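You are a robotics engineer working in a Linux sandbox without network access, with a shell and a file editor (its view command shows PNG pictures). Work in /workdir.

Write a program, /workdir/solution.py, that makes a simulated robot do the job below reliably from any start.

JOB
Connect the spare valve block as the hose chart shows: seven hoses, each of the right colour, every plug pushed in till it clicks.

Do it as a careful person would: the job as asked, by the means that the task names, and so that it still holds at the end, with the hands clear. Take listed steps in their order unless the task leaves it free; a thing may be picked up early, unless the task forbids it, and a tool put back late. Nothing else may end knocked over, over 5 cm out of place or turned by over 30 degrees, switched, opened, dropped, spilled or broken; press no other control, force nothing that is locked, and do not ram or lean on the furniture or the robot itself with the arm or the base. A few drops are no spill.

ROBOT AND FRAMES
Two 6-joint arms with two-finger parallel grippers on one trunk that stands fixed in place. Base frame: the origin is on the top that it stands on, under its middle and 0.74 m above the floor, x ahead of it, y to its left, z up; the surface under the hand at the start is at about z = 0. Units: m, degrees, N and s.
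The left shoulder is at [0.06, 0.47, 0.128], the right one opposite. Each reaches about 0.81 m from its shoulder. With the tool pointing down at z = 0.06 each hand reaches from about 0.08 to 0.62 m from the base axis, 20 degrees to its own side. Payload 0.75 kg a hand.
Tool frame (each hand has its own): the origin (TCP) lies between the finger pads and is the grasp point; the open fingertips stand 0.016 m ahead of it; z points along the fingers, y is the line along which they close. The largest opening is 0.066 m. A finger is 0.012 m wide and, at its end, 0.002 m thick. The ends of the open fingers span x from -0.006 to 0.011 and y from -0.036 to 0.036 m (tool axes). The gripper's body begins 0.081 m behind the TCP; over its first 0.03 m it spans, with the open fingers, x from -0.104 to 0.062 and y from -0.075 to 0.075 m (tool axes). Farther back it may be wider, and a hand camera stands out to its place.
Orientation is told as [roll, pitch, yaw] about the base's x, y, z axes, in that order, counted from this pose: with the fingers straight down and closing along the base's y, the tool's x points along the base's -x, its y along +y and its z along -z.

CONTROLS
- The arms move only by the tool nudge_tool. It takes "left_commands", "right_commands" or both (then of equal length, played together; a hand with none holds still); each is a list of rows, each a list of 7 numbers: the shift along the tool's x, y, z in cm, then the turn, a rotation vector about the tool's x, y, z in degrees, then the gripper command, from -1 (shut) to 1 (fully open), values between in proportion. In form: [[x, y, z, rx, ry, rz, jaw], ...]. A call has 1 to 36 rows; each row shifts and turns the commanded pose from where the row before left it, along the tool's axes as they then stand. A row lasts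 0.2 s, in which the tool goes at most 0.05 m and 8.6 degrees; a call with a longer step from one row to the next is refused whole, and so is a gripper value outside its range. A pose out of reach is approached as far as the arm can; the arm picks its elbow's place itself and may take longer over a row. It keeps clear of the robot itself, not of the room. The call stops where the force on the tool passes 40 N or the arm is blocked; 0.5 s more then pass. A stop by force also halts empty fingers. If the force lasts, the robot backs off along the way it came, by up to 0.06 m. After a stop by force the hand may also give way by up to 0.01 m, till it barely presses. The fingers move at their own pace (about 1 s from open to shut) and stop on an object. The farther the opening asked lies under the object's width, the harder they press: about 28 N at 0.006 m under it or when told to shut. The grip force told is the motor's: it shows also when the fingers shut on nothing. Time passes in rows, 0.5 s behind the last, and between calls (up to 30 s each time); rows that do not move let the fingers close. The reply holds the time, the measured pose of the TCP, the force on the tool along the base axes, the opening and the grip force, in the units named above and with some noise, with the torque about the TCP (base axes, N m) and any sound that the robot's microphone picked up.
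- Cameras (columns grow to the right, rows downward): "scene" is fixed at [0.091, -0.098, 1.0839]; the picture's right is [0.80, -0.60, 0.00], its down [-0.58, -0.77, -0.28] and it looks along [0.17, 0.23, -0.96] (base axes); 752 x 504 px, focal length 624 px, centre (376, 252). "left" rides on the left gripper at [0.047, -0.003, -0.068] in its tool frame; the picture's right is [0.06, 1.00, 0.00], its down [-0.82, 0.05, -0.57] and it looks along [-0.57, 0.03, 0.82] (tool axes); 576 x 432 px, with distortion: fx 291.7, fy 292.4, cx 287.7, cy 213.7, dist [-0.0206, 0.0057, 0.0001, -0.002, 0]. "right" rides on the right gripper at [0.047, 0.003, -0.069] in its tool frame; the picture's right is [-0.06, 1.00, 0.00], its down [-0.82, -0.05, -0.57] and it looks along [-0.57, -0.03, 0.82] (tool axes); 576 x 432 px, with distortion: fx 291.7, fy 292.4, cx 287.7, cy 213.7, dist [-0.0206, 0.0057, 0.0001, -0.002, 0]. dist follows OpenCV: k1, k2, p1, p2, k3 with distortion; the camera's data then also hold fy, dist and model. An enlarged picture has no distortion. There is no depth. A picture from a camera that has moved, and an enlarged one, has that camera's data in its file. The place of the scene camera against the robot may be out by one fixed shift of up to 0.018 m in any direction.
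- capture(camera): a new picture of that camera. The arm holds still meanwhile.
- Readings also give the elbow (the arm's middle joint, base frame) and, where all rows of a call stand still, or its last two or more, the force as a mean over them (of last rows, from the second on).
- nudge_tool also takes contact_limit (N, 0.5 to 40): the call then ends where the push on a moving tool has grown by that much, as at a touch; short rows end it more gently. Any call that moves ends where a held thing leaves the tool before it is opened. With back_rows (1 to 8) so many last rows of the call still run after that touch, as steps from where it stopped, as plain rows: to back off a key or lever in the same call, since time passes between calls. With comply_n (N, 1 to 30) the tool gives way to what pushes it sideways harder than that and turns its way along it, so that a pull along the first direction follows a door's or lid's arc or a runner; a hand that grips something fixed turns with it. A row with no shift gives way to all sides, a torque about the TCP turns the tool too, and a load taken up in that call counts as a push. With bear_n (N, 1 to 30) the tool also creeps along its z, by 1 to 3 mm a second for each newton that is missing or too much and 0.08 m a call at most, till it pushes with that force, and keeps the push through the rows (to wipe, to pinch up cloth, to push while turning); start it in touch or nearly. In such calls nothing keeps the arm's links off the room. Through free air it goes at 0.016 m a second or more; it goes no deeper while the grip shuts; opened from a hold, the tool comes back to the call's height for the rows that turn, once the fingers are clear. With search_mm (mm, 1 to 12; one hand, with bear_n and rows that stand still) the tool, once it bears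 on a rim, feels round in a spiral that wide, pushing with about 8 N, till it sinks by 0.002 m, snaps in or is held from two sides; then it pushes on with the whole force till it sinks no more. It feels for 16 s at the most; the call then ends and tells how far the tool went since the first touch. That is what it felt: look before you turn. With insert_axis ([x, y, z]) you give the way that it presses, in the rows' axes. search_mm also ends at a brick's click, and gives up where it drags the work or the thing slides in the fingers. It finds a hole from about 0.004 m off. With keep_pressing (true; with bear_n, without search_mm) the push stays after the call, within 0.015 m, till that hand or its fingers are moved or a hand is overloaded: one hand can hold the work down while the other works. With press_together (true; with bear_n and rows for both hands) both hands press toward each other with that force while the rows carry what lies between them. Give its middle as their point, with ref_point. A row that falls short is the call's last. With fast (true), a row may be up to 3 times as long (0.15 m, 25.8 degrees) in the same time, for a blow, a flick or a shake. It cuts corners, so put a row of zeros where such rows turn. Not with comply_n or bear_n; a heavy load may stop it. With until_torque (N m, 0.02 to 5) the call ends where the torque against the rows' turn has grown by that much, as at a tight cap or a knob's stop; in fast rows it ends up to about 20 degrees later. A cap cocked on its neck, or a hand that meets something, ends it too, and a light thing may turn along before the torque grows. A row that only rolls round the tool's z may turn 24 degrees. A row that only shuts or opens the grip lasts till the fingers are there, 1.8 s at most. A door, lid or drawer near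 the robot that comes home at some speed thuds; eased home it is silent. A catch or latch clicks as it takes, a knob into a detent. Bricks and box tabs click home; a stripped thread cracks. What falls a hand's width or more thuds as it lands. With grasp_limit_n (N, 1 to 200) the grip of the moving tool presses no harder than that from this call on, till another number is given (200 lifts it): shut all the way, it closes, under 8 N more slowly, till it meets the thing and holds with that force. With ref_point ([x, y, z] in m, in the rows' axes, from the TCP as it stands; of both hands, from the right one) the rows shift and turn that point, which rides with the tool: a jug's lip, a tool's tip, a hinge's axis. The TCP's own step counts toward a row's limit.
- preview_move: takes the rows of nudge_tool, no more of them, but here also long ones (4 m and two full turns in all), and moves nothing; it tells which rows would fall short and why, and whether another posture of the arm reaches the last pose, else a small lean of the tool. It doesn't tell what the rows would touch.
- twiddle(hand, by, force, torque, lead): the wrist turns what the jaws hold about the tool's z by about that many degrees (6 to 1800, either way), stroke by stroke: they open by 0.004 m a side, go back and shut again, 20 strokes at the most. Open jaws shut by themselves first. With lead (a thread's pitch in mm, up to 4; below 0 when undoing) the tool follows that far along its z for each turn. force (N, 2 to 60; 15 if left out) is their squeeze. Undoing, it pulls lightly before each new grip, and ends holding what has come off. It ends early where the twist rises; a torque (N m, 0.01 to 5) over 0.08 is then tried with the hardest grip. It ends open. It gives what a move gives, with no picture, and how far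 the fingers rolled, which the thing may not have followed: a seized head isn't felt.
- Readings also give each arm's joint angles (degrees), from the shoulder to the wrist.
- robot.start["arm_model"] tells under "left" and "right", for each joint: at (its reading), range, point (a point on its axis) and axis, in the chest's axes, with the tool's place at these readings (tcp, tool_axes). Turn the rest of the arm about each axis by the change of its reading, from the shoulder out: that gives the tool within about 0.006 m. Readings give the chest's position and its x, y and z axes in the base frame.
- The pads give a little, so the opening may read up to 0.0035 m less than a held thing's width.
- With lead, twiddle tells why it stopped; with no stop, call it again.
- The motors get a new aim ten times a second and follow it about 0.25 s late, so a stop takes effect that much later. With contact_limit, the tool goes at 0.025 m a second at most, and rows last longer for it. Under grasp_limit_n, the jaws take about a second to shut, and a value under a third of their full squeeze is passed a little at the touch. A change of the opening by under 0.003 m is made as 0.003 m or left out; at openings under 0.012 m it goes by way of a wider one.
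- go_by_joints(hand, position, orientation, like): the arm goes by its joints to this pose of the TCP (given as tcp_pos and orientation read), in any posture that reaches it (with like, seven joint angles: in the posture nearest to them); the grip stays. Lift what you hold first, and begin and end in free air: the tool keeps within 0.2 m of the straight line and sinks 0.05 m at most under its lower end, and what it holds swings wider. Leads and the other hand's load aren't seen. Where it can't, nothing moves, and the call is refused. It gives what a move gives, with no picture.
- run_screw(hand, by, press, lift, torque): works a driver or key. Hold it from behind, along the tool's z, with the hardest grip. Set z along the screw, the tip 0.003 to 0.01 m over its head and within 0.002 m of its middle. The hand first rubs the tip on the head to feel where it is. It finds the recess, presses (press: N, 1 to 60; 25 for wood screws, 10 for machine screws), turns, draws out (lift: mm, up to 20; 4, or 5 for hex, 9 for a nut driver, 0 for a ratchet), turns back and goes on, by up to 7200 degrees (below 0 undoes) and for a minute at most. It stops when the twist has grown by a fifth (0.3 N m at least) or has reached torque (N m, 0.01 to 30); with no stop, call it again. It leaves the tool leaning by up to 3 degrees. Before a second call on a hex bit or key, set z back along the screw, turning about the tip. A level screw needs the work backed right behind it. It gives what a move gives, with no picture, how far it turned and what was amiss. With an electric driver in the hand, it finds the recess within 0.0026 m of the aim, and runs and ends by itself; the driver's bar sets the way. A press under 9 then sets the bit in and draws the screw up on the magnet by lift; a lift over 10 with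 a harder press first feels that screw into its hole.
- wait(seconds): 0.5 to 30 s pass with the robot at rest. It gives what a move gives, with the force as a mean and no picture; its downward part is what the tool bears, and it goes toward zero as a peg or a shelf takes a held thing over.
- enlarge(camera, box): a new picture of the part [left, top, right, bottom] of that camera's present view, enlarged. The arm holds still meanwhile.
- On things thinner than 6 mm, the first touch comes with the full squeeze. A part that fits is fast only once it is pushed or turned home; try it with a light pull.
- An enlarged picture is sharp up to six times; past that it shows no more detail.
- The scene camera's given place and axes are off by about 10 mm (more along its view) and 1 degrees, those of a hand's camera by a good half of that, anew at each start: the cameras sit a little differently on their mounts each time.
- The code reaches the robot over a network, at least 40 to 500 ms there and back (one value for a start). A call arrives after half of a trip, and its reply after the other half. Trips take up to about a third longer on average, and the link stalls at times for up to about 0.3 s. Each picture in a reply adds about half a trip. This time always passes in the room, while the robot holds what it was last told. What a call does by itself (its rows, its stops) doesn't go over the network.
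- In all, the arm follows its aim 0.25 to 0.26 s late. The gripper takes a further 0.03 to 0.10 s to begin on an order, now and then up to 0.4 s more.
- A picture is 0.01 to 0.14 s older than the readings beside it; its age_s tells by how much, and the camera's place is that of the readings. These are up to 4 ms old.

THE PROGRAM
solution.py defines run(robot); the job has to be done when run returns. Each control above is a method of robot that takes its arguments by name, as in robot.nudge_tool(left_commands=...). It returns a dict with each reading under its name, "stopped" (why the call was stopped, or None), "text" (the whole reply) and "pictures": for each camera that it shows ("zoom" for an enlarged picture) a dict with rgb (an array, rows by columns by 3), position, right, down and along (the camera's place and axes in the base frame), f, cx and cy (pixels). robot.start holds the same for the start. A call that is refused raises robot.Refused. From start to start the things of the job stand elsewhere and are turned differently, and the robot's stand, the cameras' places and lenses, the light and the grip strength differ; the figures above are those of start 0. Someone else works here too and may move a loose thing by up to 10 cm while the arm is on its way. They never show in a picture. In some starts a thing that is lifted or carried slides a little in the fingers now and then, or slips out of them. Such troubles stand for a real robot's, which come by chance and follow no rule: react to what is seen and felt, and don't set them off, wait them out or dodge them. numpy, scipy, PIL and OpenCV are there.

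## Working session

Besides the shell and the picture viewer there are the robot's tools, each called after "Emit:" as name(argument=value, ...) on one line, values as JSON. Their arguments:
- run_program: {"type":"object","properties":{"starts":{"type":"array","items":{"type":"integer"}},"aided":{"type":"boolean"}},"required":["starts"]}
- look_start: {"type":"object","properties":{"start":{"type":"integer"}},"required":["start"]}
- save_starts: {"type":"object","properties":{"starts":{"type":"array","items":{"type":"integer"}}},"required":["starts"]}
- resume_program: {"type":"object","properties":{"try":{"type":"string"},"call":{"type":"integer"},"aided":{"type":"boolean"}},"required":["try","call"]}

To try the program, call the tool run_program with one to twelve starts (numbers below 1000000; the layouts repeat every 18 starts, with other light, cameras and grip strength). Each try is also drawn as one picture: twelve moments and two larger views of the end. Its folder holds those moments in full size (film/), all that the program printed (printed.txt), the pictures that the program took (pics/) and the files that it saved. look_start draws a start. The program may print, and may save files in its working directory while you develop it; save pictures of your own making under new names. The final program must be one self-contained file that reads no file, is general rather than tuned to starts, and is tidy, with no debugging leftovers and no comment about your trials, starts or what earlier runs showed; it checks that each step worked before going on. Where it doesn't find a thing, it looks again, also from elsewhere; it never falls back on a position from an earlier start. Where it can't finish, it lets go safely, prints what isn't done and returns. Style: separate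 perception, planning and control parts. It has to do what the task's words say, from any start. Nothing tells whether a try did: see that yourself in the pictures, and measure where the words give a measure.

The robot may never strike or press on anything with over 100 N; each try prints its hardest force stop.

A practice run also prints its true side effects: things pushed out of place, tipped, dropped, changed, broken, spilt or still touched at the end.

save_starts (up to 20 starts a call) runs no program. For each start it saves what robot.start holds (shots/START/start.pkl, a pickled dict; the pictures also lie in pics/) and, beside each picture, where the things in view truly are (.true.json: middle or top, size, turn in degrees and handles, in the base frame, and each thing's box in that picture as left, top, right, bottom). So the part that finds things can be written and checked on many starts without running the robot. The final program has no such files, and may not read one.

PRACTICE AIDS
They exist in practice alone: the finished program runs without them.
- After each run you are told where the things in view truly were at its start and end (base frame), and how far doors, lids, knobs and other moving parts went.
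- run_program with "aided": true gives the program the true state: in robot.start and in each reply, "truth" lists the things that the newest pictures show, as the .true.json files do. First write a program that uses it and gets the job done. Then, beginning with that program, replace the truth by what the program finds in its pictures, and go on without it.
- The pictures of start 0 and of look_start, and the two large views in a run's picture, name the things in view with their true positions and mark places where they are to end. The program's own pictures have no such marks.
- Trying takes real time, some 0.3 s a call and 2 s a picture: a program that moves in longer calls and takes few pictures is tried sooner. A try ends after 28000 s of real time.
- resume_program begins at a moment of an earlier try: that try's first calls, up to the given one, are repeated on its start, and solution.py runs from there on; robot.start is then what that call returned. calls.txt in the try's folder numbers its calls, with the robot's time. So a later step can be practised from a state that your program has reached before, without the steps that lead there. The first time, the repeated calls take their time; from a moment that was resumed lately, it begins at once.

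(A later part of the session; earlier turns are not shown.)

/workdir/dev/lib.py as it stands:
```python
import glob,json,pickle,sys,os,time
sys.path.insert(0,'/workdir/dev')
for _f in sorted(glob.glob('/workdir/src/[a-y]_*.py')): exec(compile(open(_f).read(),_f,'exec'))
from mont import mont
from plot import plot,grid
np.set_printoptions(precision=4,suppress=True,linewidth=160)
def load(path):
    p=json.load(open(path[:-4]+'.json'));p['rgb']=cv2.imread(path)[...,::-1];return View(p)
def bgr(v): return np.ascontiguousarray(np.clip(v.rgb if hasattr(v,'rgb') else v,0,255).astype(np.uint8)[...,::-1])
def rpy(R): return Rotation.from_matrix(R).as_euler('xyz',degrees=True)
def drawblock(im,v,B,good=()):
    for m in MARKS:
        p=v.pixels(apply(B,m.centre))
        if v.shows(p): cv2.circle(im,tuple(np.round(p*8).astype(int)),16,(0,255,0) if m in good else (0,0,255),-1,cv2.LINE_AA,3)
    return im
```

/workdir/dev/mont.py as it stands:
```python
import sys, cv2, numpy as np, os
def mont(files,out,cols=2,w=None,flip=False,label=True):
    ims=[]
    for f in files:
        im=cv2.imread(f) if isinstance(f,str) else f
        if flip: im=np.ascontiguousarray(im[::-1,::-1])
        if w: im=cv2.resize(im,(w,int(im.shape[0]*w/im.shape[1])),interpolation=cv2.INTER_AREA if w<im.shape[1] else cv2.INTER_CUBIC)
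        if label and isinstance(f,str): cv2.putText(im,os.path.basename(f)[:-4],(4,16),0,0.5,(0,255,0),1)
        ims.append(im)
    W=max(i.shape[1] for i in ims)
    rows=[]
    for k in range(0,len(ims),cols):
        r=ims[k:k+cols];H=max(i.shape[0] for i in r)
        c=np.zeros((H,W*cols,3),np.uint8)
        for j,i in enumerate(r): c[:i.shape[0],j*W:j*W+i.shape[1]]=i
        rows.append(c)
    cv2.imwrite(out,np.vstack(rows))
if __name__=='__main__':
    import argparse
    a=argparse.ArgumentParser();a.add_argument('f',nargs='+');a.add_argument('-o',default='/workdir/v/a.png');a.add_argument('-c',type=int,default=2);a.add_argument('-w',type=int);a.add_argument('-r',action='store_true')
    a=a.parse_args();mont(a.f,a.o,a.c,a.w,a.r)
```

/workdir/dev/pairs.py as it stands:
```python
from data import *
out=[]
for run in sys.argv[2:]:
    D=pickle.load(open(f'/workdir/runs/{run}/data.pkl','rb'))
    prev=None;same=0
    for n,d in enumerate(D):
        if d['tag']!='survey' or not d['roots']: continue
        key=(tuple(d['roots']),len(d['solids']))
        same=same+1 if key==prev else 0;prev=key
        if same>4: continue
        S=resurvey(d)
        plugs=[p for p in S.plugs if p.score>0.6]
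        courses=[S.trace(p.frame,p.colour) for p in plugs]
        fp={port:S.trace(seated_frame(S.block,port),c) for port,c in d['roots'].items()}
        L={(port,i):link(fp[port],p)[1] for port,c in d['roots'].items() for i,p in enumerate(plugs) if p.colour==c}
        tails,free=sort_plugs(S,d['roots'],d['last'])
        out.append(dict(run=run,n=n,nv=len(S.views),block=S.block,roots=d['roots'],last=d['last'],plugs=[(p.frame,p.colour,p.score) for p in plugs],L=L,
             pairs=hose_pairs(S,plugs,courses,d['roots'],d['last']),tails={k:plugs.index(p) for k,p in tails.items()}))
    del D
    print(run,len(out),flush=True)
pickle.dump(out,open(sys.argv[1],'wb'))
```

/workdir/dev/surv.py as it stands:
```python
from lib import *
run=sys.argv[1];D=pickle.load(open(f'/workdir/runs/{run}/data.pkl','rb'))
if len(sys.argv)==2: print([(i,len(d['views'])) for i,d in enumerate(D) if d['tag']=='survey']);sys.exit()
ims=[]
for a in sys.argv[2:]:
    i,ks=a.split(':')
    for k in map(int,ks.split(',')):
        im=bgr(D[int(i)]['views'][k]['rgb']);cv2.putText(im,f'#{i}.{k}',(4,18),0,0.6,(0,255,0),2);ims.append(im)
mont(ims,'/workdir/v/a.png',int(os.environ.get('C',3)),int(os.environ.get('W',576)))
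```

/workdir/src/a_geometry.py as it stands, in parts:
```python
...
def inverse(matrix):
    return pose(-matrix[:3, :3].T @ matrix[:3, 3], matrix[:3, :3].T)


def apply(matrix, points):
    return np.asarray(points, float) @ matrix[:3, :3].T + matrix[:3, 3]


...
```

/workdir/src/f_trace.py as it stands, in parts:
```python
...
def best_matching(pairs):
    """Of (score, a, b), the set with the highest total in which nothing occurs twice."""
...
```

```bash
cd /workdir/dev; sleep 60; cat /tmp/pa.log; cat > pairs2.py <<'EOF'
from lib import *
R=sum((pickle.load(open(f,'rb')) for f in sys.argv[1:]),[])
for r in R:
    for port in r['roots']:
        cand=[]
        for (p,i),l in r['L'].items():
            if p!=port: continue
            c=r['plugs'][i][0][:3,3]
            mv=np.linalg.norm(apply(inverse(r['block']),c)-r['last'].get(port,np.inf))
            cand.append((l,mv,i,r['plugs'][i][2],c))
        ch=r['tails'].get(port)
        near=[c for c in cand if c[1]<0.03]
        chosen=[c for c in cand if c[2]==ch]
        odd=(near and min(near,key=lambda c:c[1])[2]!=ch) or (chosen and chosen[0][0]<0.6) or ch is None or (chosen and port in r['last'] and chosen[0][1]>0.03)
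        if odd: print(r['run'],r['n'],r['nv'],port,' | '.join(('*' if c[2]==ch else '')+'L%.2f mv%.0f s%.2f (%d,%d)'%(c[0],min(c[1]*1000,999),c[3],c[4][0]*1e3,c[4][1]*1e3) for c in sorted(cand,key=lambda c:-c[0]) if c[0]>0.2 or c[1]<0.03 or c[2]==ch))
EOF
python pairs2.py /tmp/pa.pkl /tmp/pb.pkl
```

```text
047_start53 28
047_start54 54
047_start55 77
047_start56 103
047_start57 128
047_start58 149
047_start53 33 2 4 
047_start53 46 2 4 *L0.87 mv270 s0.94 (358,135) | L0.70 mv57 s0.88 (118,75)
047_start53 136 2 7 *L0.95 mv42 s0.87 (115,-137)
047_start53 192 2 1 *L0.85 mv46 s0.89 (123,107) | L0.38 mv350 s0.65 (368,-96)
047_start53 192 2 2 L0.88 mv3 s0.89 (123,107) | *L0.66 mv322 s0.65 (368,-96)
047_start53 203 2 2 L0.36 mv27 s0.67 (352,-119) | L-0.36 mv25 s0.70 (347,-82)
047_start53 203 2 4 *L0.59 mv17 s0.89 (326,138)
047_start53 210 2 2 L-0.56 mv29 s0.67 (346,-77)
047_start53 210 2 4 *L0.58 mv5 s0.90 (330,141)
047_start53 221 2 2 
047_start53 222 5 2 L0.26 mv36 s0.62 (337,-114)
047_start53 223 2 2 
047_start53 224 5 2 L0.30 mv34 s0.63 (337,-109)
047_start53 225 2 2 
047_start54 111 2 6 L0.91 mv36 s0.89 (142,-38) | *L0.88 mv83 s0.82 (148,7)
047_start54 176 2 1 L0.93 mv41 s0.94 (128,136) | *L0.93 mv105 s0.91 (134,72)
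047_start55 63 2 1 L0.51 mv999 s0.83 (131,106) | *L0.49 mv999 s0.75 (133,148)
047_start55 85 2 1 *L0.55 mv1 s0.77 (133,148) | L0.54 mv42 s0.84 (131,106)
047_start55 92 2 1 *L0.56 mv1 s0.75 (132,149) | L0.51 mv42 s0.81 (130,107)
047_start55 184 2 4 *L0.93 mv58 s0.91 (129,-35) | L0.43 mv80 s0.93 (131,103)
047_start55 202 2 2 *L0.92 mv31 s0.92 (124,73)
047_start56 127 2 3 L0.87 mv44 s0.91 (130,21) | L0.75 mv42 s0.94 (134,107)
047_start56 128 5 3 L0.84 mv44 s0.93 (128,22) | L0.76 mv42 s0.94 (134,107)
047_start56 129 2 3 L0.88 mv45 s0.90 (132,20) | L0.74 mv42 s0.93 (135,107)
047_start56 130 5 3 L0.86 mv44 s0.91 (130,21) | L0.73 mv44 s0.94 (132,109)
047_start56 154 2 3 L0.87 mv45 s0.91 (131,21) | L0.80 mv42 s0.93 (134,107)
047_start56 161 2 3 L0.82 mv77 s0.94 (128,-11) | L0.82 mv41 s0.93 (136,106)
047_start56 161 2 4 *L0.94 mv32 s0.94 (128,-11) | L0.44 mv86 s0.93 (136,106)
047_start56 172 2 3 L0.74 mv42 s0.95 (133,108)
047_start56 179 2 3 L0.74 mv42 s0.91 (135,107)
047_start56 190 2 3 
047_start56 191 5 3 
047_start56 192 2 3 
047_start56 193 5 3 
047_start56 194 2 3 
047_start57 99 2 7 
047_start57 100 5 7 
047_start57 101 2 7 
047_start57 102 5 7 
047_start57 125 2 7 *L0.14 mv325 s0.75 (357,34)
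047_start57 132 2 7 *L0.13 mv1 s0.75 (356,33)
047_start57 143 2 7 *L0.24 mv1 s0.75 (357,34)
047_start57 154 2 7 *L0.13 mv4 s0.74 (353,34)
047_start57 161 2 4 *L0.91 mv35 s0.93 (103,-4) | L0.47 mv81 s0.95 (117,110)
047_start57 161 2 7 *L0.09 mv0 s0.74 (353,34)
047_start57 172 2 7 *L0.10 mv3 s0.75 (356,32)
047_start57 183 2 7 
047_start57 184 5 7 
047_start57 185 2 7 
047_start57 186 5 7 
047_start57 187 2 7 
047_start58 164 2 1 L0.88 mv47 s0.89 (132,79) | *L0.88 mv82 s0.92 (122,45)
047_start58 185 2 4 *L0.92 mv35 s0.91 (127,-31) | L0.42 mv73 s0.93 (133,76)
047_start58 203 2 2 *L0.91 mv91 s0.86 (128,-12)
047_start59 34 2 2 L0.80 mv999 s0.90 (82,93)
047_start59 35 3 2 L0.80 mv999 s0.90 (82,93)
047_start59 46 2 1 
047_start59 46 2 2 
047_start59 46 2 3 
047_start59 46 2 4 
047_start59 53 2 1 
047_start59 53 2 2 
047_start59 53 2 3 
047_start59 53 2 4 
047_start59 64 2 1 
047_start59 64 2 2 
047_start59 64 2 3 
047_start59 64 2 4 
047_start59 71 2 1 
047_start59 71 2 2 
047_start59 71 2 3 
047_start59 71 2 4 
047_start59 82 2 1 
047_start59 82 2 2 
047_start59 82 2 3 
047_start59 82 2 4 
047_start59 93 2 1 
047_start59 93 2 2 
047_start59 93 2 3 
047_start59 93 2 4 
047_start59 104 2 1 
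047_start59 104 2 2 
047_start59 104 2 3 
047_start59 104 2 4 
047_start59 111 2 1 
047_start59 111 2 2 
047_start59 111 2 3 
047_start59 111 2 4 
047_start59 111 2 7 *L0.73 mv294 s0.68 (194,86)
047_start59 122 2 1 
047_start59 122 2 2 
047_start59 122 2 3 
047_start59 122 2 4 
047_start59 129 2 1 
047_start59 129 2 2 
047_start59 129 2 3 
047_start59 129 2 4 
047_start59 186 2 4 *L0.93 mv48 s0.90 (66,-5) | L0.49 mv70 s0.88 (73,112)
047_start60 157 2 3 L0.92 mv36 s0.91 (96,16) | L0.72 mv34 s0.91 (96,86)
047_start60 158 5 3 L0.90 mv37 s0.93 (95,15) | L0.71 mv34 s0.91 (96,86)
047_start60 159 2 3 L0.92 mv36 s0.91 (95,16) | L0.73 mv35 s0.91 (95,86)
047_start60 160 5 3 L0.91 mv36 s0.93 (95,15)
047_start60 262 2 3 L0.89 mv287 s0.84 (93,15)
047_start60 263 5 3 L0.87 mv287 s0.84 (93,15)
047_start60 264 2 3 L0.91 mv285 s0.84 (94,14)
047_start60 265 5 3 L0.89 mv284 s0.84 (95,14) | L0.22 mv305 s0.77 (81,30)
047_start60 266 2 3 L0.91 mv285 s0.83 (94,16)
047_start60 320 2 3 
047_start60 321 5 3 L0.66 mv307 s0.83 (81,34)
047_start60 322 2 3 
047_start60 323 5 3 L0.64 mv307 s0.84 (80,33)
047_start60 324 2 3 
047_start61 55 2 1 L0.59 mv999 s0.68 (135,180) | *L0.55 mv999 s0.66 (131,224)
047_start61 68 2 1 *L0.56 mv2 s0.69 (131,226) | L0.54 mv39 s0.69 (133,186)
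047_start61 79 2 1 L0.59 mv40 s0.72 (132,185) | *L0.55 mv0 s0.67 (130,225)
047_start61 90 2 1 L0.59 mv43 s0.77 (129,182) | *L0.58 mv2 s0.70 (131,224)
047_start61 109 2 1 L0.60 mv43 s0.77 (130,181) | *L0.56 mv2 s0.62 (132,223) | L0.21 mv85 s0.80 (130,139)
047_start61 121 2 1 L0.56 mv42 s0.81 (130,182) | *L0.56 mv2 s0.66 (130,224)
047_start61 128 2 1 L0.59 mv44 s0.80 (133,180) | *L0.59 mv0 s0.68 (131,224)
047_start61 165 2 1 L0.89 mv43 s0.92 (119,179) | *L0.63 mv349 s0.74 (366,-26)
047_start61 166 5 1 L0.89 mv321 s0.93 (119,178) | *L0.76 mv21 s0.70 (363,-6) | L0.54 mv0 s0.74 (366,-26) | L-0.52 mv25 s0.65 (342,-18)
047_start61 173 5 1 L0.90 mv319 s0.93 (120,178) | *L0.76 mv21 s0.70 (363,-4) | L0.55 mv0 s0.73 (365,-26) | L-0.51 mv24 s0.70 (343,-16)
047_start61 214 2 1 L0.91 mv286 s0.93 (120,175) | *L0.68 mv47 s0.66 (368,-30)
047_start63 63 2 1 
047_start63 63 2 2 
047_start63 63 2 3 
047_start63 63 2 4 
047_start63 70 2 2 L0.46 mv49 s0.73 (124,160)
047_start63 70 2 3 
047_start63 70 2 4 
047_start63 81 2 2 L0.53 mv49 s0.75 (125,160)
047_start63 81 2 3 
047_start63 81 2 4 
047_start63 92 2 2 L0.56 mv48 s0.63 (128,158)
047_start63 92 2 3 
047_start63 92 2 4 
047_start63 103 2 4 L0.65 mv46 s0.84 (114,68)
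047_start63 110 2 4 L0.66 mv44 s0.82 (115,67)
047_start63 110 2 6 L0.91 mv46 s0.89 (115,-60) | *L0.62 mv306 s0.83 (341,103)
047_start63 124 2 4 L0.70 mv40 s0.82 (115,67)
047_start63 131 2 4 L0.73 mv39 s0.74 (121,65)
047_start63 131 2 7 
047_start63 132 5 7 *L0.68 mv299 s0.67 (353,28)
047_start63 133 2 4 L0.71 mv40 s0.80 (118,66)
047_start63 133 2 7 
047_start63 150 2 7 L-1.92 mv7 s0.69 (379,22)
047_start63 157 2 7 L-2.79 mv8 s0.70 (372,10)
047_start63 169 2 7 
047_start63 180 2 7 
047_start63 187 2 7 
047_start63 198 2 7 
047_start63 209 2 7 
047_start63 210 5 7 
047_start63 211 2 7 
047_start63 212 5 7 
047_start63 213 2 7 
047_start64 53 2 1 L0.59 mv999 s0.75 (125,92) | *L0.58 mv999 s0.73 (127,130)
047_start64 53 2 3 L0.68 mv40 s0.74 (123,8) | L0.40 mv44 s0.75 (125,92)
047_start64 64 2 1 L0.60 mv39 s0.75 (127,91) | *L0.59 mv2 s0.77 (129,129)
047_start64 64 2 3 L0.68 mv40 s0.71 (124,8) | L0.42 mv43 s0.75 (127,91)
047_start64 71 2 1 L0.57 mv37 s0.74 (125,93) | *L0.55 mv2 s0.76 (127,131)
047_start64 71 2 3 L0.65 mv39 s0.73 (122,9) | L0.36 mv45 s0.74 (125,93)
047_start64 82 2 3 L0.67 mv39 s0.72 (121,10) | L0.40 mv42 s0.76 (126,89)
047_start64 173 2 4 *L0.90 mv68 s0.89 (139,-65) | L0.34 mv78 s0.89 (141,80)
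```

```bash
cd /workdir/dev; cat > pairs3.py <<'EOF'
from lib import *
R=sum((pickle.load(open(f,'rb')) for f in sys.argv[1:]),[])
def res(r,t):
    m=best_matching([(s-t,a,b) for s,a,b in r['pairs']])
    return {a:b for s,a,b in m if a in r['roots']},sorted((a,b) for s,a,b in m if a not in r['roots'])
for r in R:
    base=res(r,0)
    for t in (0.2,0.3,0.39):
        o=res(r,t)
        if o!=base:
            f=lambda i:None if i is None else tuple((r['plugs'][i][0][:2,3]*1000).astype(int).tolist())
            print(r['run'],r['n'],t,{p:(f(base[0].get(p)),f(o[0].get(p))) for p in r['roots'] if base[0].get(p)!=o[0].get(p)},[(f(a),f(b)) for a,b in base[1] if (a,b) not in o[1]],[(f(a),f(b)) for a,b in o[1] if (a,b) not in base[1]])
EOF
python pairs3.py /tmp/pa.pkl /tmp/pb.pkl; ls ../runs | cut -d_ -f1 | sort | uniq -c | tail -22
```

```text
047_start53 192 0.2 {'1': ((123, 107), None), '2': ((368, -96), (123, 107))} [] []
047_start53 192 0.3 {'1': ((123, 107), None), '2': ((368, -96), (123, 107))} [] []
047_start53 192 0.39 {'1': ((123, 107), None), '2': ((368, -96), (123, 107))} [] []
      1 026
      1 027
      2 028
      4 029
      6 030
     12 031
     12 032
      1 033
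      1 034
      1 035
      1 036
      1 037
     12 038
     12 039
      1 040
      1 041
      1 042
      1 043
      1 044
      1 045
     12 046
     12 047
```

```bash
cd /workdir/dev; (nohup python pairs.py /tmp/pc.pkl $(cd ../runs; ls -d 046_* 038_*) > /tmp/pc.log 2>&1 &); cd ..; grep -nE "^==|tails|chose|!!|crowd|loose" runs/047_start59/detail.txt | cut -c1-200 | awk '/ D home/{f=1} f' | head -40; grep -nE "^==|tails|chose|!!|crowd|loose" runs/047_start60/detail.txt | cut -c1-220 | awk '/ G home/{f=1} f' | head -90
```

```text
611:== D home call 811 t 1485.2
612:  tails {'1': (84, 171, 150), '2': (76, 111, 158), '4': (75, 41, 158)} missing [] free 0
613:  chose blue [ 83.6 171.4   7. ] 150 score 0.92
619:  loose [ 84.7 170.4   7. ] [  0.   0. 150.] flat
620:  crowding 0.02
623:!!    (test drop) C [196. 106. 139.] gap 0.0104
624:!! port C: dropped
625:== C FAILED call 835 t 1548.3
626:  tails {'1': (87, 174, 142), '2': (75, 112, 158), '4': (74, 42, 158)} missing [] free 0
627:  chose blue [ 86.8 174.3   7. ] 142 score 0.93
633:  loose [ 88.6 173.3   7. ] [  0.   0. 142.] flat
634:  crowding 0.05
671:== C home call 892 t 1667.8
672:  tails {'2': (74, 112, 158), '4': (73, 42, 158)} missing [] free 0
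673:  tails {'2': (74, 112, 158), '4': (72, 42, 158)} missing [] free 2
674:  chose blue [72.5 41.9  7. ] 158 score 0.91
680:  loose [73.6 41.8  7. ] [  0.   0. 158.] flat
681:  crowding 0.12
684:!!    (test drop) B [159.  22. 109.] gap 0.0
685:!! port B: dropped
686:== B FAILED call 921 t 1734.3
687:  tails {'2': (74, 112, 158), '4': (66, -6, 180)} missing [] free 0
688:  tails {'2': (74, 112, 158), '4': (66, -6, 180)} missing [] free 0
689:!! port B: no plug was found that the hand can take
690:== B FAILED call 934 t 1764.2
691:  tails {'2': (75, 112, 158), '4': (66, -5, 180)} missing [] free 1
692:  tails {'2': (75, 112, 158), '4': (66, -5, 180)} missing [] free 1
693:!! port B: no plug was found that the hand can take
694:== B FAILED call 947 t 1792.8
695:  tails {'2': (74, 112, 158), '4': (66, -5, 180)} missing [] free 0
696:  tails {'2': (74, 112, 158), '4': (66, -5, 180)} missing [] free 0
697:!! port B: no plug was found that the hand can take
698:== B FAILED call 960 t 1821.1
699:  tails {'2': (73, 112, 158), '4': (66, -6, 180)} missing [] free 0
700:  tails {'2': (73, 112, 158), '4': (66, -6, 180)} missing [] free 1
701:!! port B: no plug was found that the hand can take
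702:== B FAILED call 973 t 1849.6
703:  tails {'2': (74, 112, 158), '4': (67, -6, 180)} missing [] free 0
704:  chose blue [ 74.2 112.1   7. ] 158 score 0.89
710:  loose [ 76.5 110.5   7. ] [  0.   0. 158.] flat
558:== G home call 749 t 1003.4
559:  tails {'1': (100, 130, 150), '2': (98, 86, 158), '3': (99, 52, 150), '4': (95, 16, 158)} missing [] free 0
560:  chose blue [99.3 51.8  7. ] 150 score 0.93
566:  loose [101.3  51.7   7. ] [  0.   0. 150.] flat
567:  crowding 0.02
570:!!    (test drop) D [352. -60. 106.] gap 0.0
571:!! port D: dropped
572:== D FAILED call 774 t 1045.3
573:  tails {'1': (99, 130, 150), '2': (97, 86, 158), '4': (97, 16, 158)} missing ['3'] free 0
574:  tails {'1': (99, 130, 150), '2': (97, 86, 158), '4': (96, 15, 158)} missing ['3'] free 0
575:!! port D: no plug was found that the hand can take
576:== D FAILED call 787 t 1064.8
577:  tails {'1': (100, 131, 150), '2': (96, 87, 158), '4': (95, 16, 158)} missing ['3'] free 0
578:  tails {'1': (100, 131, 150), '2': (96, 87, 158), '4': (95, 16, 158)} missing ['3'] free 0
579:!! port D: no plug was found that the hand can take
580:== D FAILED call 800 t 1082.1
581:  tails {'1': (100, 130, 150), '2': (96, 86, 158), '4': (98, 15, 158)} missing ['3'] free 0
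582:  tails {'1': (100, 130, 150), '2': (96, 86, 158), '4': (96, 15, 158)} missing ['3'] free 0
583:!! port D: no plug was found that the hand can take
584:== D FAILED call 813 t 1099.5
585:  tails {'1': (99, 130, 150), '2': (95, 86, 158), '4': (97, 15, 158)} missing ['3'] free 0
586:  tails {'1': (99, 130, 150), '2': (95, 86, 158), '4': (95, 16, 158)} missing ['3'] free 0
587:!! port D: no plug was found that the hand can take
588:== D FAILED call 826 t 1116.6
589:  tails {'1': (99, 130, 150), '2': (95, 86, 158), '4': (95, 16, 158)} missing ['3'] free 0
590:  chose blue [ 99.3 130.2   7. ] 150 score 0.94
596:  loose [102.1 129.8   7. ] [  0.   0. 150.] flat
597:  crowding 0.01
600:!!    (test drop) C [173. 100. 101.] gap 0.0
601:!! port C: dropped
602:== C FAILED call 849 t 1148.2
603:  tails {'1': (79, 35, -173), '2': (97, 86, 150), '4': (97, 11, 158)} missing ['3'] free 0
604:  tails {'1': (79, 35, -173), '2': (97, 86, 150), '4': (97, 11, 158)} missing ['3'] free 0
605:  chose blue [78.8 34.8  7. ] -173 score 0.83
611:  loose [82.2 36.3  7. ] [   0.    0. -172.] flat
612:  crowding 0.89
615:!! port C: the fingers did not get down to their place
616:== C FAILED call 873 t 1182.7
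617:  tails {'1': (80, 35, -173), '2': (97, 86, 150), '3': (334, -145, -30), '4': (96, 11, 158)} missing [] free 0
618:  tails {'1': (79, 35, -173), '2': (95, 87, 150), '3': (334, -145, -30), '4': (97, 11, 158)} missing [] free 0
619:  chose blue [79.1 35.   7. ] -173 score 0.83
625:  loose [82.3 35.9  7. ] [   0.    0. -172.] flat
626:  crowding 0.87
629:!! port C: the fingers did not get down to their place
630:== C FAILED call 897 t 1218.4
631:  tails {'1': (79, 35, -173), '2': (98, 86, 150), '3': (335, -145, -30), '4': (97, 11, 158)} missing [] free 0
632:  tails {'1': (79, 36, -173), '2': (96, 86, 150), '3': (335, -145, -30), '4': (99, 10, 158)} missing [] free 0
633:  chose blue [79.1 35.9  7. ] -173 score 0.83
639:  loose [83.9 36.3  7. ] [   0.    0. -172.] flat
640:  crowding 0.95
643:!! port C: the fingers did not get down to their place
644:== C FAILED call 921 t 1253.5
645:  tails {'1': (80, 36, -173), '2': (97, 86, 150), '3': (334, -146, -30), '4': (98, 10, 158)} missing [] free 0
646:  tails {'1': (78, 36, -173), '2': (97, 86, 150), '3': (334, -146, -30), '4': (98, 10, 158)} missing [] free 0
647:  chose blue [78.1 35.7  7. ] -173 score 0.84
653:  loose [81.8 35.3  7. ] [   0.    0. -172.] flat
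654:  crowding 0.85
657:!! port C: the fingers did not get down to their place
658:== C FAILED call 945 t 1288.8
659:  tails {'1': (81, 36, -173), '2': (99, 85, 150), '3': (335, -146, -30), '4': (95, 12, 158)} missing [] free 0
660:  tails {'1': (79, 34, -173), '2': (99, 85, 150), '3': (335, -146, -30), '4': (97, 10, 158)} missing [] free 0
661:  chose blue [97.3 10.4  7. ] 158 score 0.85
667:  loose [98.5 11.2  7. ] [  0.   0. 158.] flat
668:  crowding 0.26
671:!! port B: the fingers did not get down to their place
672:== B FAILED call 969 t 1325.1
673:  tails {'1': (79, 36, -173), '2': (98, 86, 150), '4': (97, 10, 158)} missing ['3'] free 0
674:  tails {'1': (79, 36, -173), '2': (98, 86, 150), '4': (97, 11, 158)} missing ['3'] free 0
675:  chose blue [97.1 10.8  7. ] 158 score 0.85
681:  loose [95.7 11.6  7. ] [  0.   0. 158.] flat
682:  crowding 0.43
685:!! port B: the fingers did not get down to their place
686:== B FAILED call 993 t 1369.5
687:  tails {'1': (79, 36, -173), '2': (97, 86, 150), '3': (335, -146, -30), '4': (95, 12, 158)} missing [] free 0
688:  tails {'1': (79, 36, -173), '2': (97, 86, 150), '3': (335, -146, -30), '4': (95, 12, 158)} missing [] free 0
689:  chose blue [95.1 12.   7. ] 158 score 0.84
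695:  loose [98.4 11.3  7. ] [  0.   0. 158.] flat
696:  crowding 0.28
699:!! port B: the fingers did not get down to their place
700:== B FAILED call 1017 t 1406.6
701:  tails {'1': (80, 35, -173), '2': (98, 86, 150), '3': (336, -147, -30), '4': (96, 11, 158)} missing [] free 0
702:  tails {'1': (80, 35, -173), '2': (98, 86, 150), '3': (336, -147, -30), '4': (96, 11, 158)} missing [] free 0
703:  chose blue [96.2 11.5  7. ] 158 score 0.84
709:  loose [97.9 10.6  7. ] [  0.   0. 158.] flat
710:  crowding 0.29
713:!! port B: the fingers did not get down to their place
714:== B FAILED call 1041 t 1444.6
715:  tails {'1': (79, 34, -173), '2': (96, 87, 150), '3': (331, -144, -30), '4': (97, 10, 158)} missing [] free 0
716:  tails {'1': (80, 35, -173), '2': (96, 87, 150), '3': (331, -144, -30), '4': (97, 10, 158)} missing [] free 0
717:  chose blue [97.3 10.2  7. ] 158 score 0.85
```

```bash
cd /workdir; sed -n 596,660p runs/047_start60/detail.txt | cut -c1-220 | grep -vE "fit q" | head -50; python dev/surv.py 047_start60 | cut -c1-700; python dev/surv.py 047_start59 | cut -c1-500
```

```text
  loose [102.1 129.8   7. ] [  0.   0. 150.] flat
  crowding 0.01
   creep err [ 0.3 -2.3 -1. ] [-0.3 -0.1  0. ] F [  4.3 -15.6   0.1]
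!!    (test drop) C [173. 100. 101.] gap 0.0
!! port C: dropped
== C FAILED call 849 t 1148.2
  tails {'1': (79, 35, -173), '2': (97, 86, 150), '4': (97, 11, 158)} missing ['3'] free 0
  tails {'1': (79, 35, -173), '2': (97, 86, 150), '4': (97, 11, 158)} missing ['3'] free 0
  chose blue [78.8 34.8  7. ] -173 score 0.83
  loose [82.2 36.3  7. ] [   0.    0. -172.] flat
  crowding 0.89
   creep err [-0.7 -2.8 11.8] [ 0.3 -0.4  0. ] F [ 1.2 -2.4  5.5]
!! port C: the fingers did not get down to their place
== C FAILED call 873 t 1182.7
  tails {'1': (80, 35, -173), '2': (97, 86, 150), '3': (334, -145, -30), '4': (96, 11, 158)} missing [] free 0
  tails {'1': (79, 35, -173), '2': (95, 87, 150), '3': (334, -145, -30), '4': (97, 11, 158)} missing [] free 0
  chose blue [79.1 35.   7. ] -173 score 0.83
  loose [82.3 35.9  7. ] [   0.    0. -172.] flat
  crowding 0.87
   creep err [-0.5 -2.4 11.5] [ 0.5 -0.4  0.1] F [-0.1 -1.8  5.1]
!! port C: the fingers did not get down to their place
== C FAILED call 897 t 1218.4
  tails {'1': (79, 35, -173), '2': (98, 86, 150), '3': (335, -145, -30), '4': (97, 11, 158)} missing [] free 0
  tails {'1': (79, 36, -173), '2': (96, 86, 150), '3': (335, -145, -30), '4': (99, 10, 158)} missing [] free 0
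  chose blue [79.1 35.9  7. ] -173 score 0.83
  loose [83.9 36.3  7. ] [   0.    0. -172.] flat
  crowding 0.95
   creep err [-1.7 -0.5 10.1] [ 0.5 -0.3 -0.2] F [ 0.3 -0.9  4.7]
!! port C: the fingers did not get down to their place
== C FAILED call 921 t 1253.5
  tails {'1': (80, 36, -173), '2': (97, 86, 150), '3': (334, -146, -30), '4': (98, 10, 158)} missing [] free 0
  tails {'1': (78, 36, -173), '2': (97, 86, 150), '3': (334, -146, -30), '4': (98, 10, 158)} missing [] free 0
  chose blue [78.1 35.7  7. ] -173 score 0.84
  loose [81.8 35.3  7. ] [   0.    0. -172.] flat
  crowding 0.85
   creep err [ 0.2 -0.7 11.3] [-0.  -0.4 -0.2] F [ 1.5 -3.6  6.3]
!! port C: the fingers did not get down to their place
== C FAILED call 945 t 1288.8
  tails {'1': (81, 36, -173), '2': (99, 85, 150), '3': (335, -146, -30), '4': (95, 12, 158)} missing [] free 0
  tails {'1': (79, 34, -173), '2': (99, 85, 150), '3': (335, -146, -30), '4': (97, 10, 158)} missing [] free 0
[(1, 2), (12, 2), (19, 2), (30, 2), (41, 2), (42, 3), (49, 2), (61, 2), (68, 2), (79, 2), (80, 3), (81, 6), (92, 2), (103, 2), (114, 2), (121, 2), (132, 2), (139, 2), (150, 2), (157, 2), (158, 5), (159, 2), (160, 5), (161, 2), (162, 5), (163, 2), (164, 5), (165, 2), (172, 2), (173, 5), (180, 2), (181, 5), (188, 2), (189, 5), (196, 2), (197, 5), (204, 2), (205, 5), (212, 2), (213, 5), (220, 2), (221, 5), (228, 2), (229, 5), (236, 2), (237, 5), (244, 2), (251, 2), (262, 2), (263, 5), (264, 2), (265, 5), (266, 2), (267, 5), (268, 2), (269, 5), (270, 2), (271, 5), (272, 2), (273, 5), (279, 2), (280, 5), (286, 2), (287, 5), (293, 2), (294, 5), (300, 2), (301, 5), (307, 2), (308, 5), (320, 2), (32
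[(1, 2), (12, 2), (23, 2), (34, 2), (35, 3), (46, 2), (53, 2), (64, 2), (71, 2), (82, 2), (93, 2), (104, 2), (111, 2), (122, 2), (129, 2), (140, 2), (147, 2), (160, 2), (167, 2), (178, 2), (179, 5), (186, 2), (187, 5), (188, 2), (189, 5), (190, 2), (191, 5), (192, 2), (193, 5), (194, 2), (205, 2), (206, 5), (207, 2), (208, 5), (209, 2), (210, 5), (211, 2), (212, 5), (213, 2), (214, 5), (215, 2), (216, 5), (217, 2), (218, 5), (219, 2), (220, 5), (221, 2), (222, 5), (223, 2), (224, 5), (225, 2), (
```

```bash
cd /workdir; python dev/surv.py 047_start60 173:0,1,3 ; cp v/a.png v/b.png; python dev/surv.py 047_start59 187:0,1,3; python - <<'EOF'
import cv2,numpy as np
cv2.imwrite('/workdir/v/a.png',np.vstack([cv2.imread('/workdir/v/b.png'),cv2.imread('/workdir/v/a.png')]))
EOF
```

```text
(no output)
```

View /workdir/v/a.png

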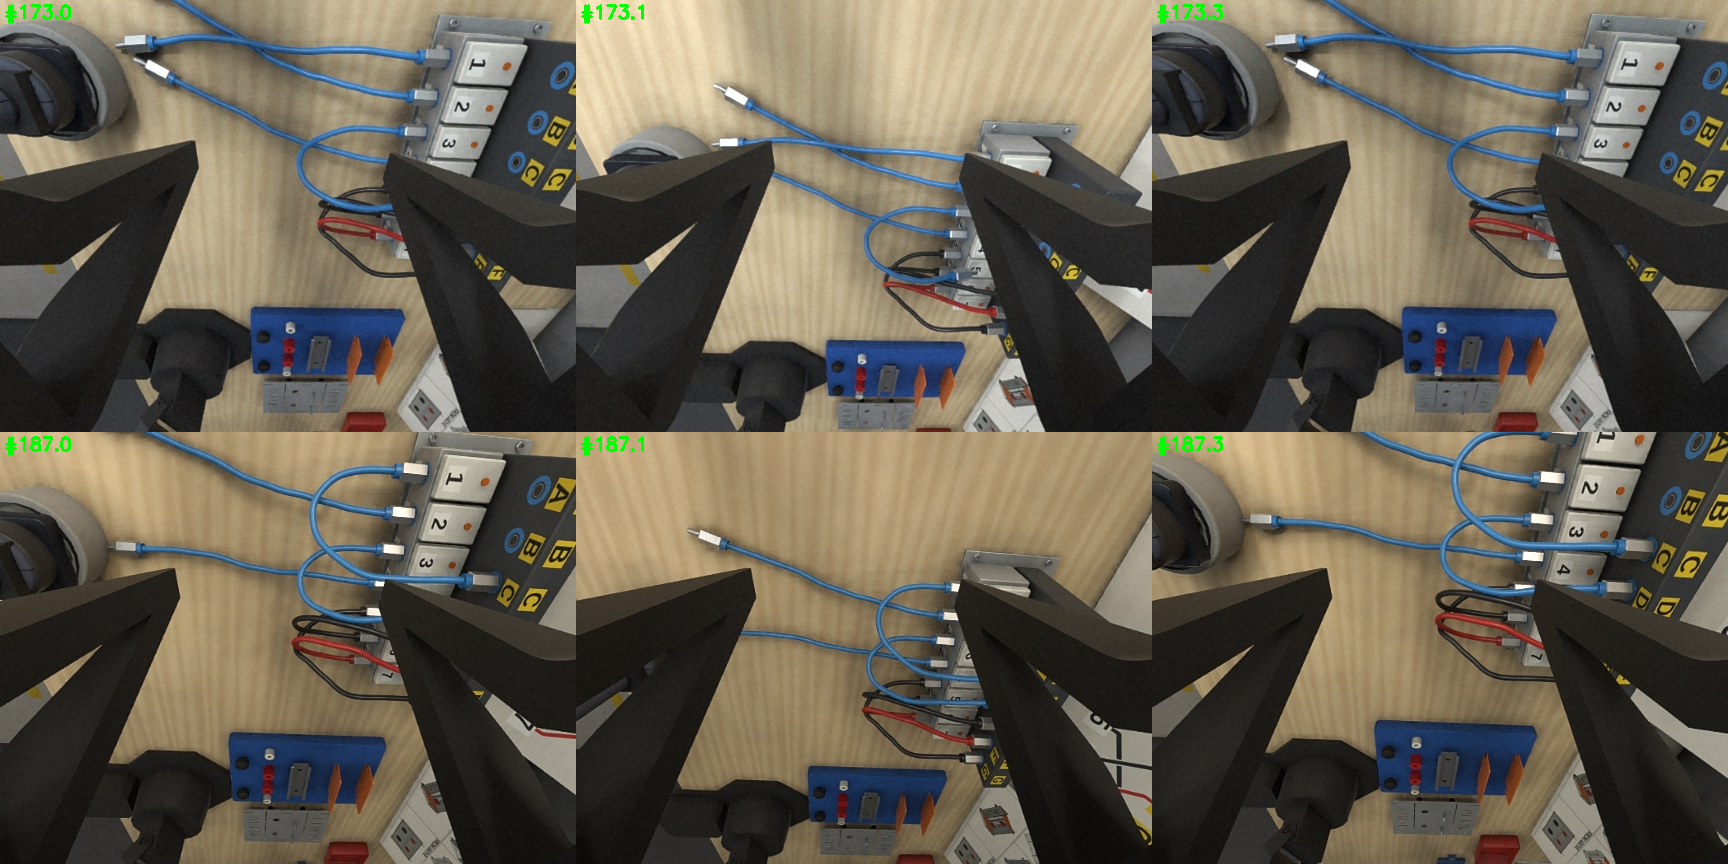

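```bash
cd /workdir; cat /tmp/pc.log; cp -r src src_047; cat dev/ed.py; grep -n "Plug(" src/*.py; cat src/0_head.txt; cat src/a_geometry.py
```

```text
038_start30 19
def sub(f,a,b):
    s=open('/workdir/src/'+f).read();assert s.count(a)==1,(f,a,s.count(a));open('/workdir/src/'+f,'w').write(s.replace(a,b))
def span(f,a,b,new):
    s=open('/workdir/src/'+f).read();i=s.index(a);j=s.index(b,i) if b else len(s);open('/workdir/src/'+f,'w').write(s[:i]+new+s[j:])
src/d_plugs.py:100:        plugs.append(Plug(frame, COLOURS[colour], float(scores.max())))
"""Connects the valve block as its hose chart shows.

Each hand finds the block, calibrates itself against it and serves its own side. Every hose is first plugged into its
lower port and laid out on the table; then its loose end is brought round to the upper port. A plug is lined up with
its port by close pictures, slid in, and pushed by its collar till it clicks.
"""

import itertools

import cv2
import numpy as np
from scipy.optimize import least_squares, linear_sum_assignment, milp
from scipy.spatial.transform import Rotation

# ----------------------------------------------------------------------------
# Geometry
# ----------------------------------------------------------------------------

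TOOL_DOWN = np.diag([-1.0, 1.0, -1.0])
UP = np.array([0.0, 0.0, 1.0])


def unit(v):
    return np.asarray(v, float) / np.linalg.norm(v)


def turn(vector):
    return Rotation.from_rotvec(vector).as_matrix()


def turn_vector(matrix):
    return Rotation.from_matrix(matrix).as_rotvec()


def euler(roll, pitch, yaw):
    return Rotation.from_euler("xyz", [roll, pitch, yaw], degrees=True).as_matrix()


def pose(position=(0, 0, 0), rotation=np.eye(3)):
    matrix = np.eye(4)
    matrix[:3, :3], matrix[:3, 3] = rotation, position
    return matrix


def level(position, yaw, roll=0.0):
    return pose(position, euler(roll, 0, yaw))


def unrolled(frame, up=UP):
    """A frame turned about its x till its z is nearest to the given direction."""
    left = unit(np.cross(up, frame[:3, 0]))
    return pose(frame[:3, 3], np.array([frame[:3, 0], left, np.cross(frame[:3, 0], left)]).T)


def small_pose(six):
    return pose(six[:3], turn(six[3:]))


def inverse(matrix):
    return pose(-matrix[:3, :3].T @ matrix[:3, 3], matrix[:3, :3].T)


def apply(matrix, points):
    return np.asarray(points, float) @ matrix[:3, :3].T + matrix[:3, 3]


def difference(to, of):
    """Shift and turn, in the outer frame, that take one pose to another."""
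    return np.r_[to[:3, 3] - of[:3, 3], turn_vector(to[:3, :3] @ of[:3, :3].T)]


def box_corners(xs, ys, zs):
    return np.array(list(itertools.product(xs, ys, zs)), float)


def ramp(values, zero, one):
    return np.clip((values - zero) / (one - zero), 0, 1)


def wrap(degrees):
    return (degrees + 180.0) % 360.0 - 180.0


def heading(vector):
    return np.degrees(np.arctan2(vector[1], vector[0]))


def direction(degrees):
    return np.array([np.cos(np.radians(degrees)), np.sin(np.radians(degrees)), 0.0])
```

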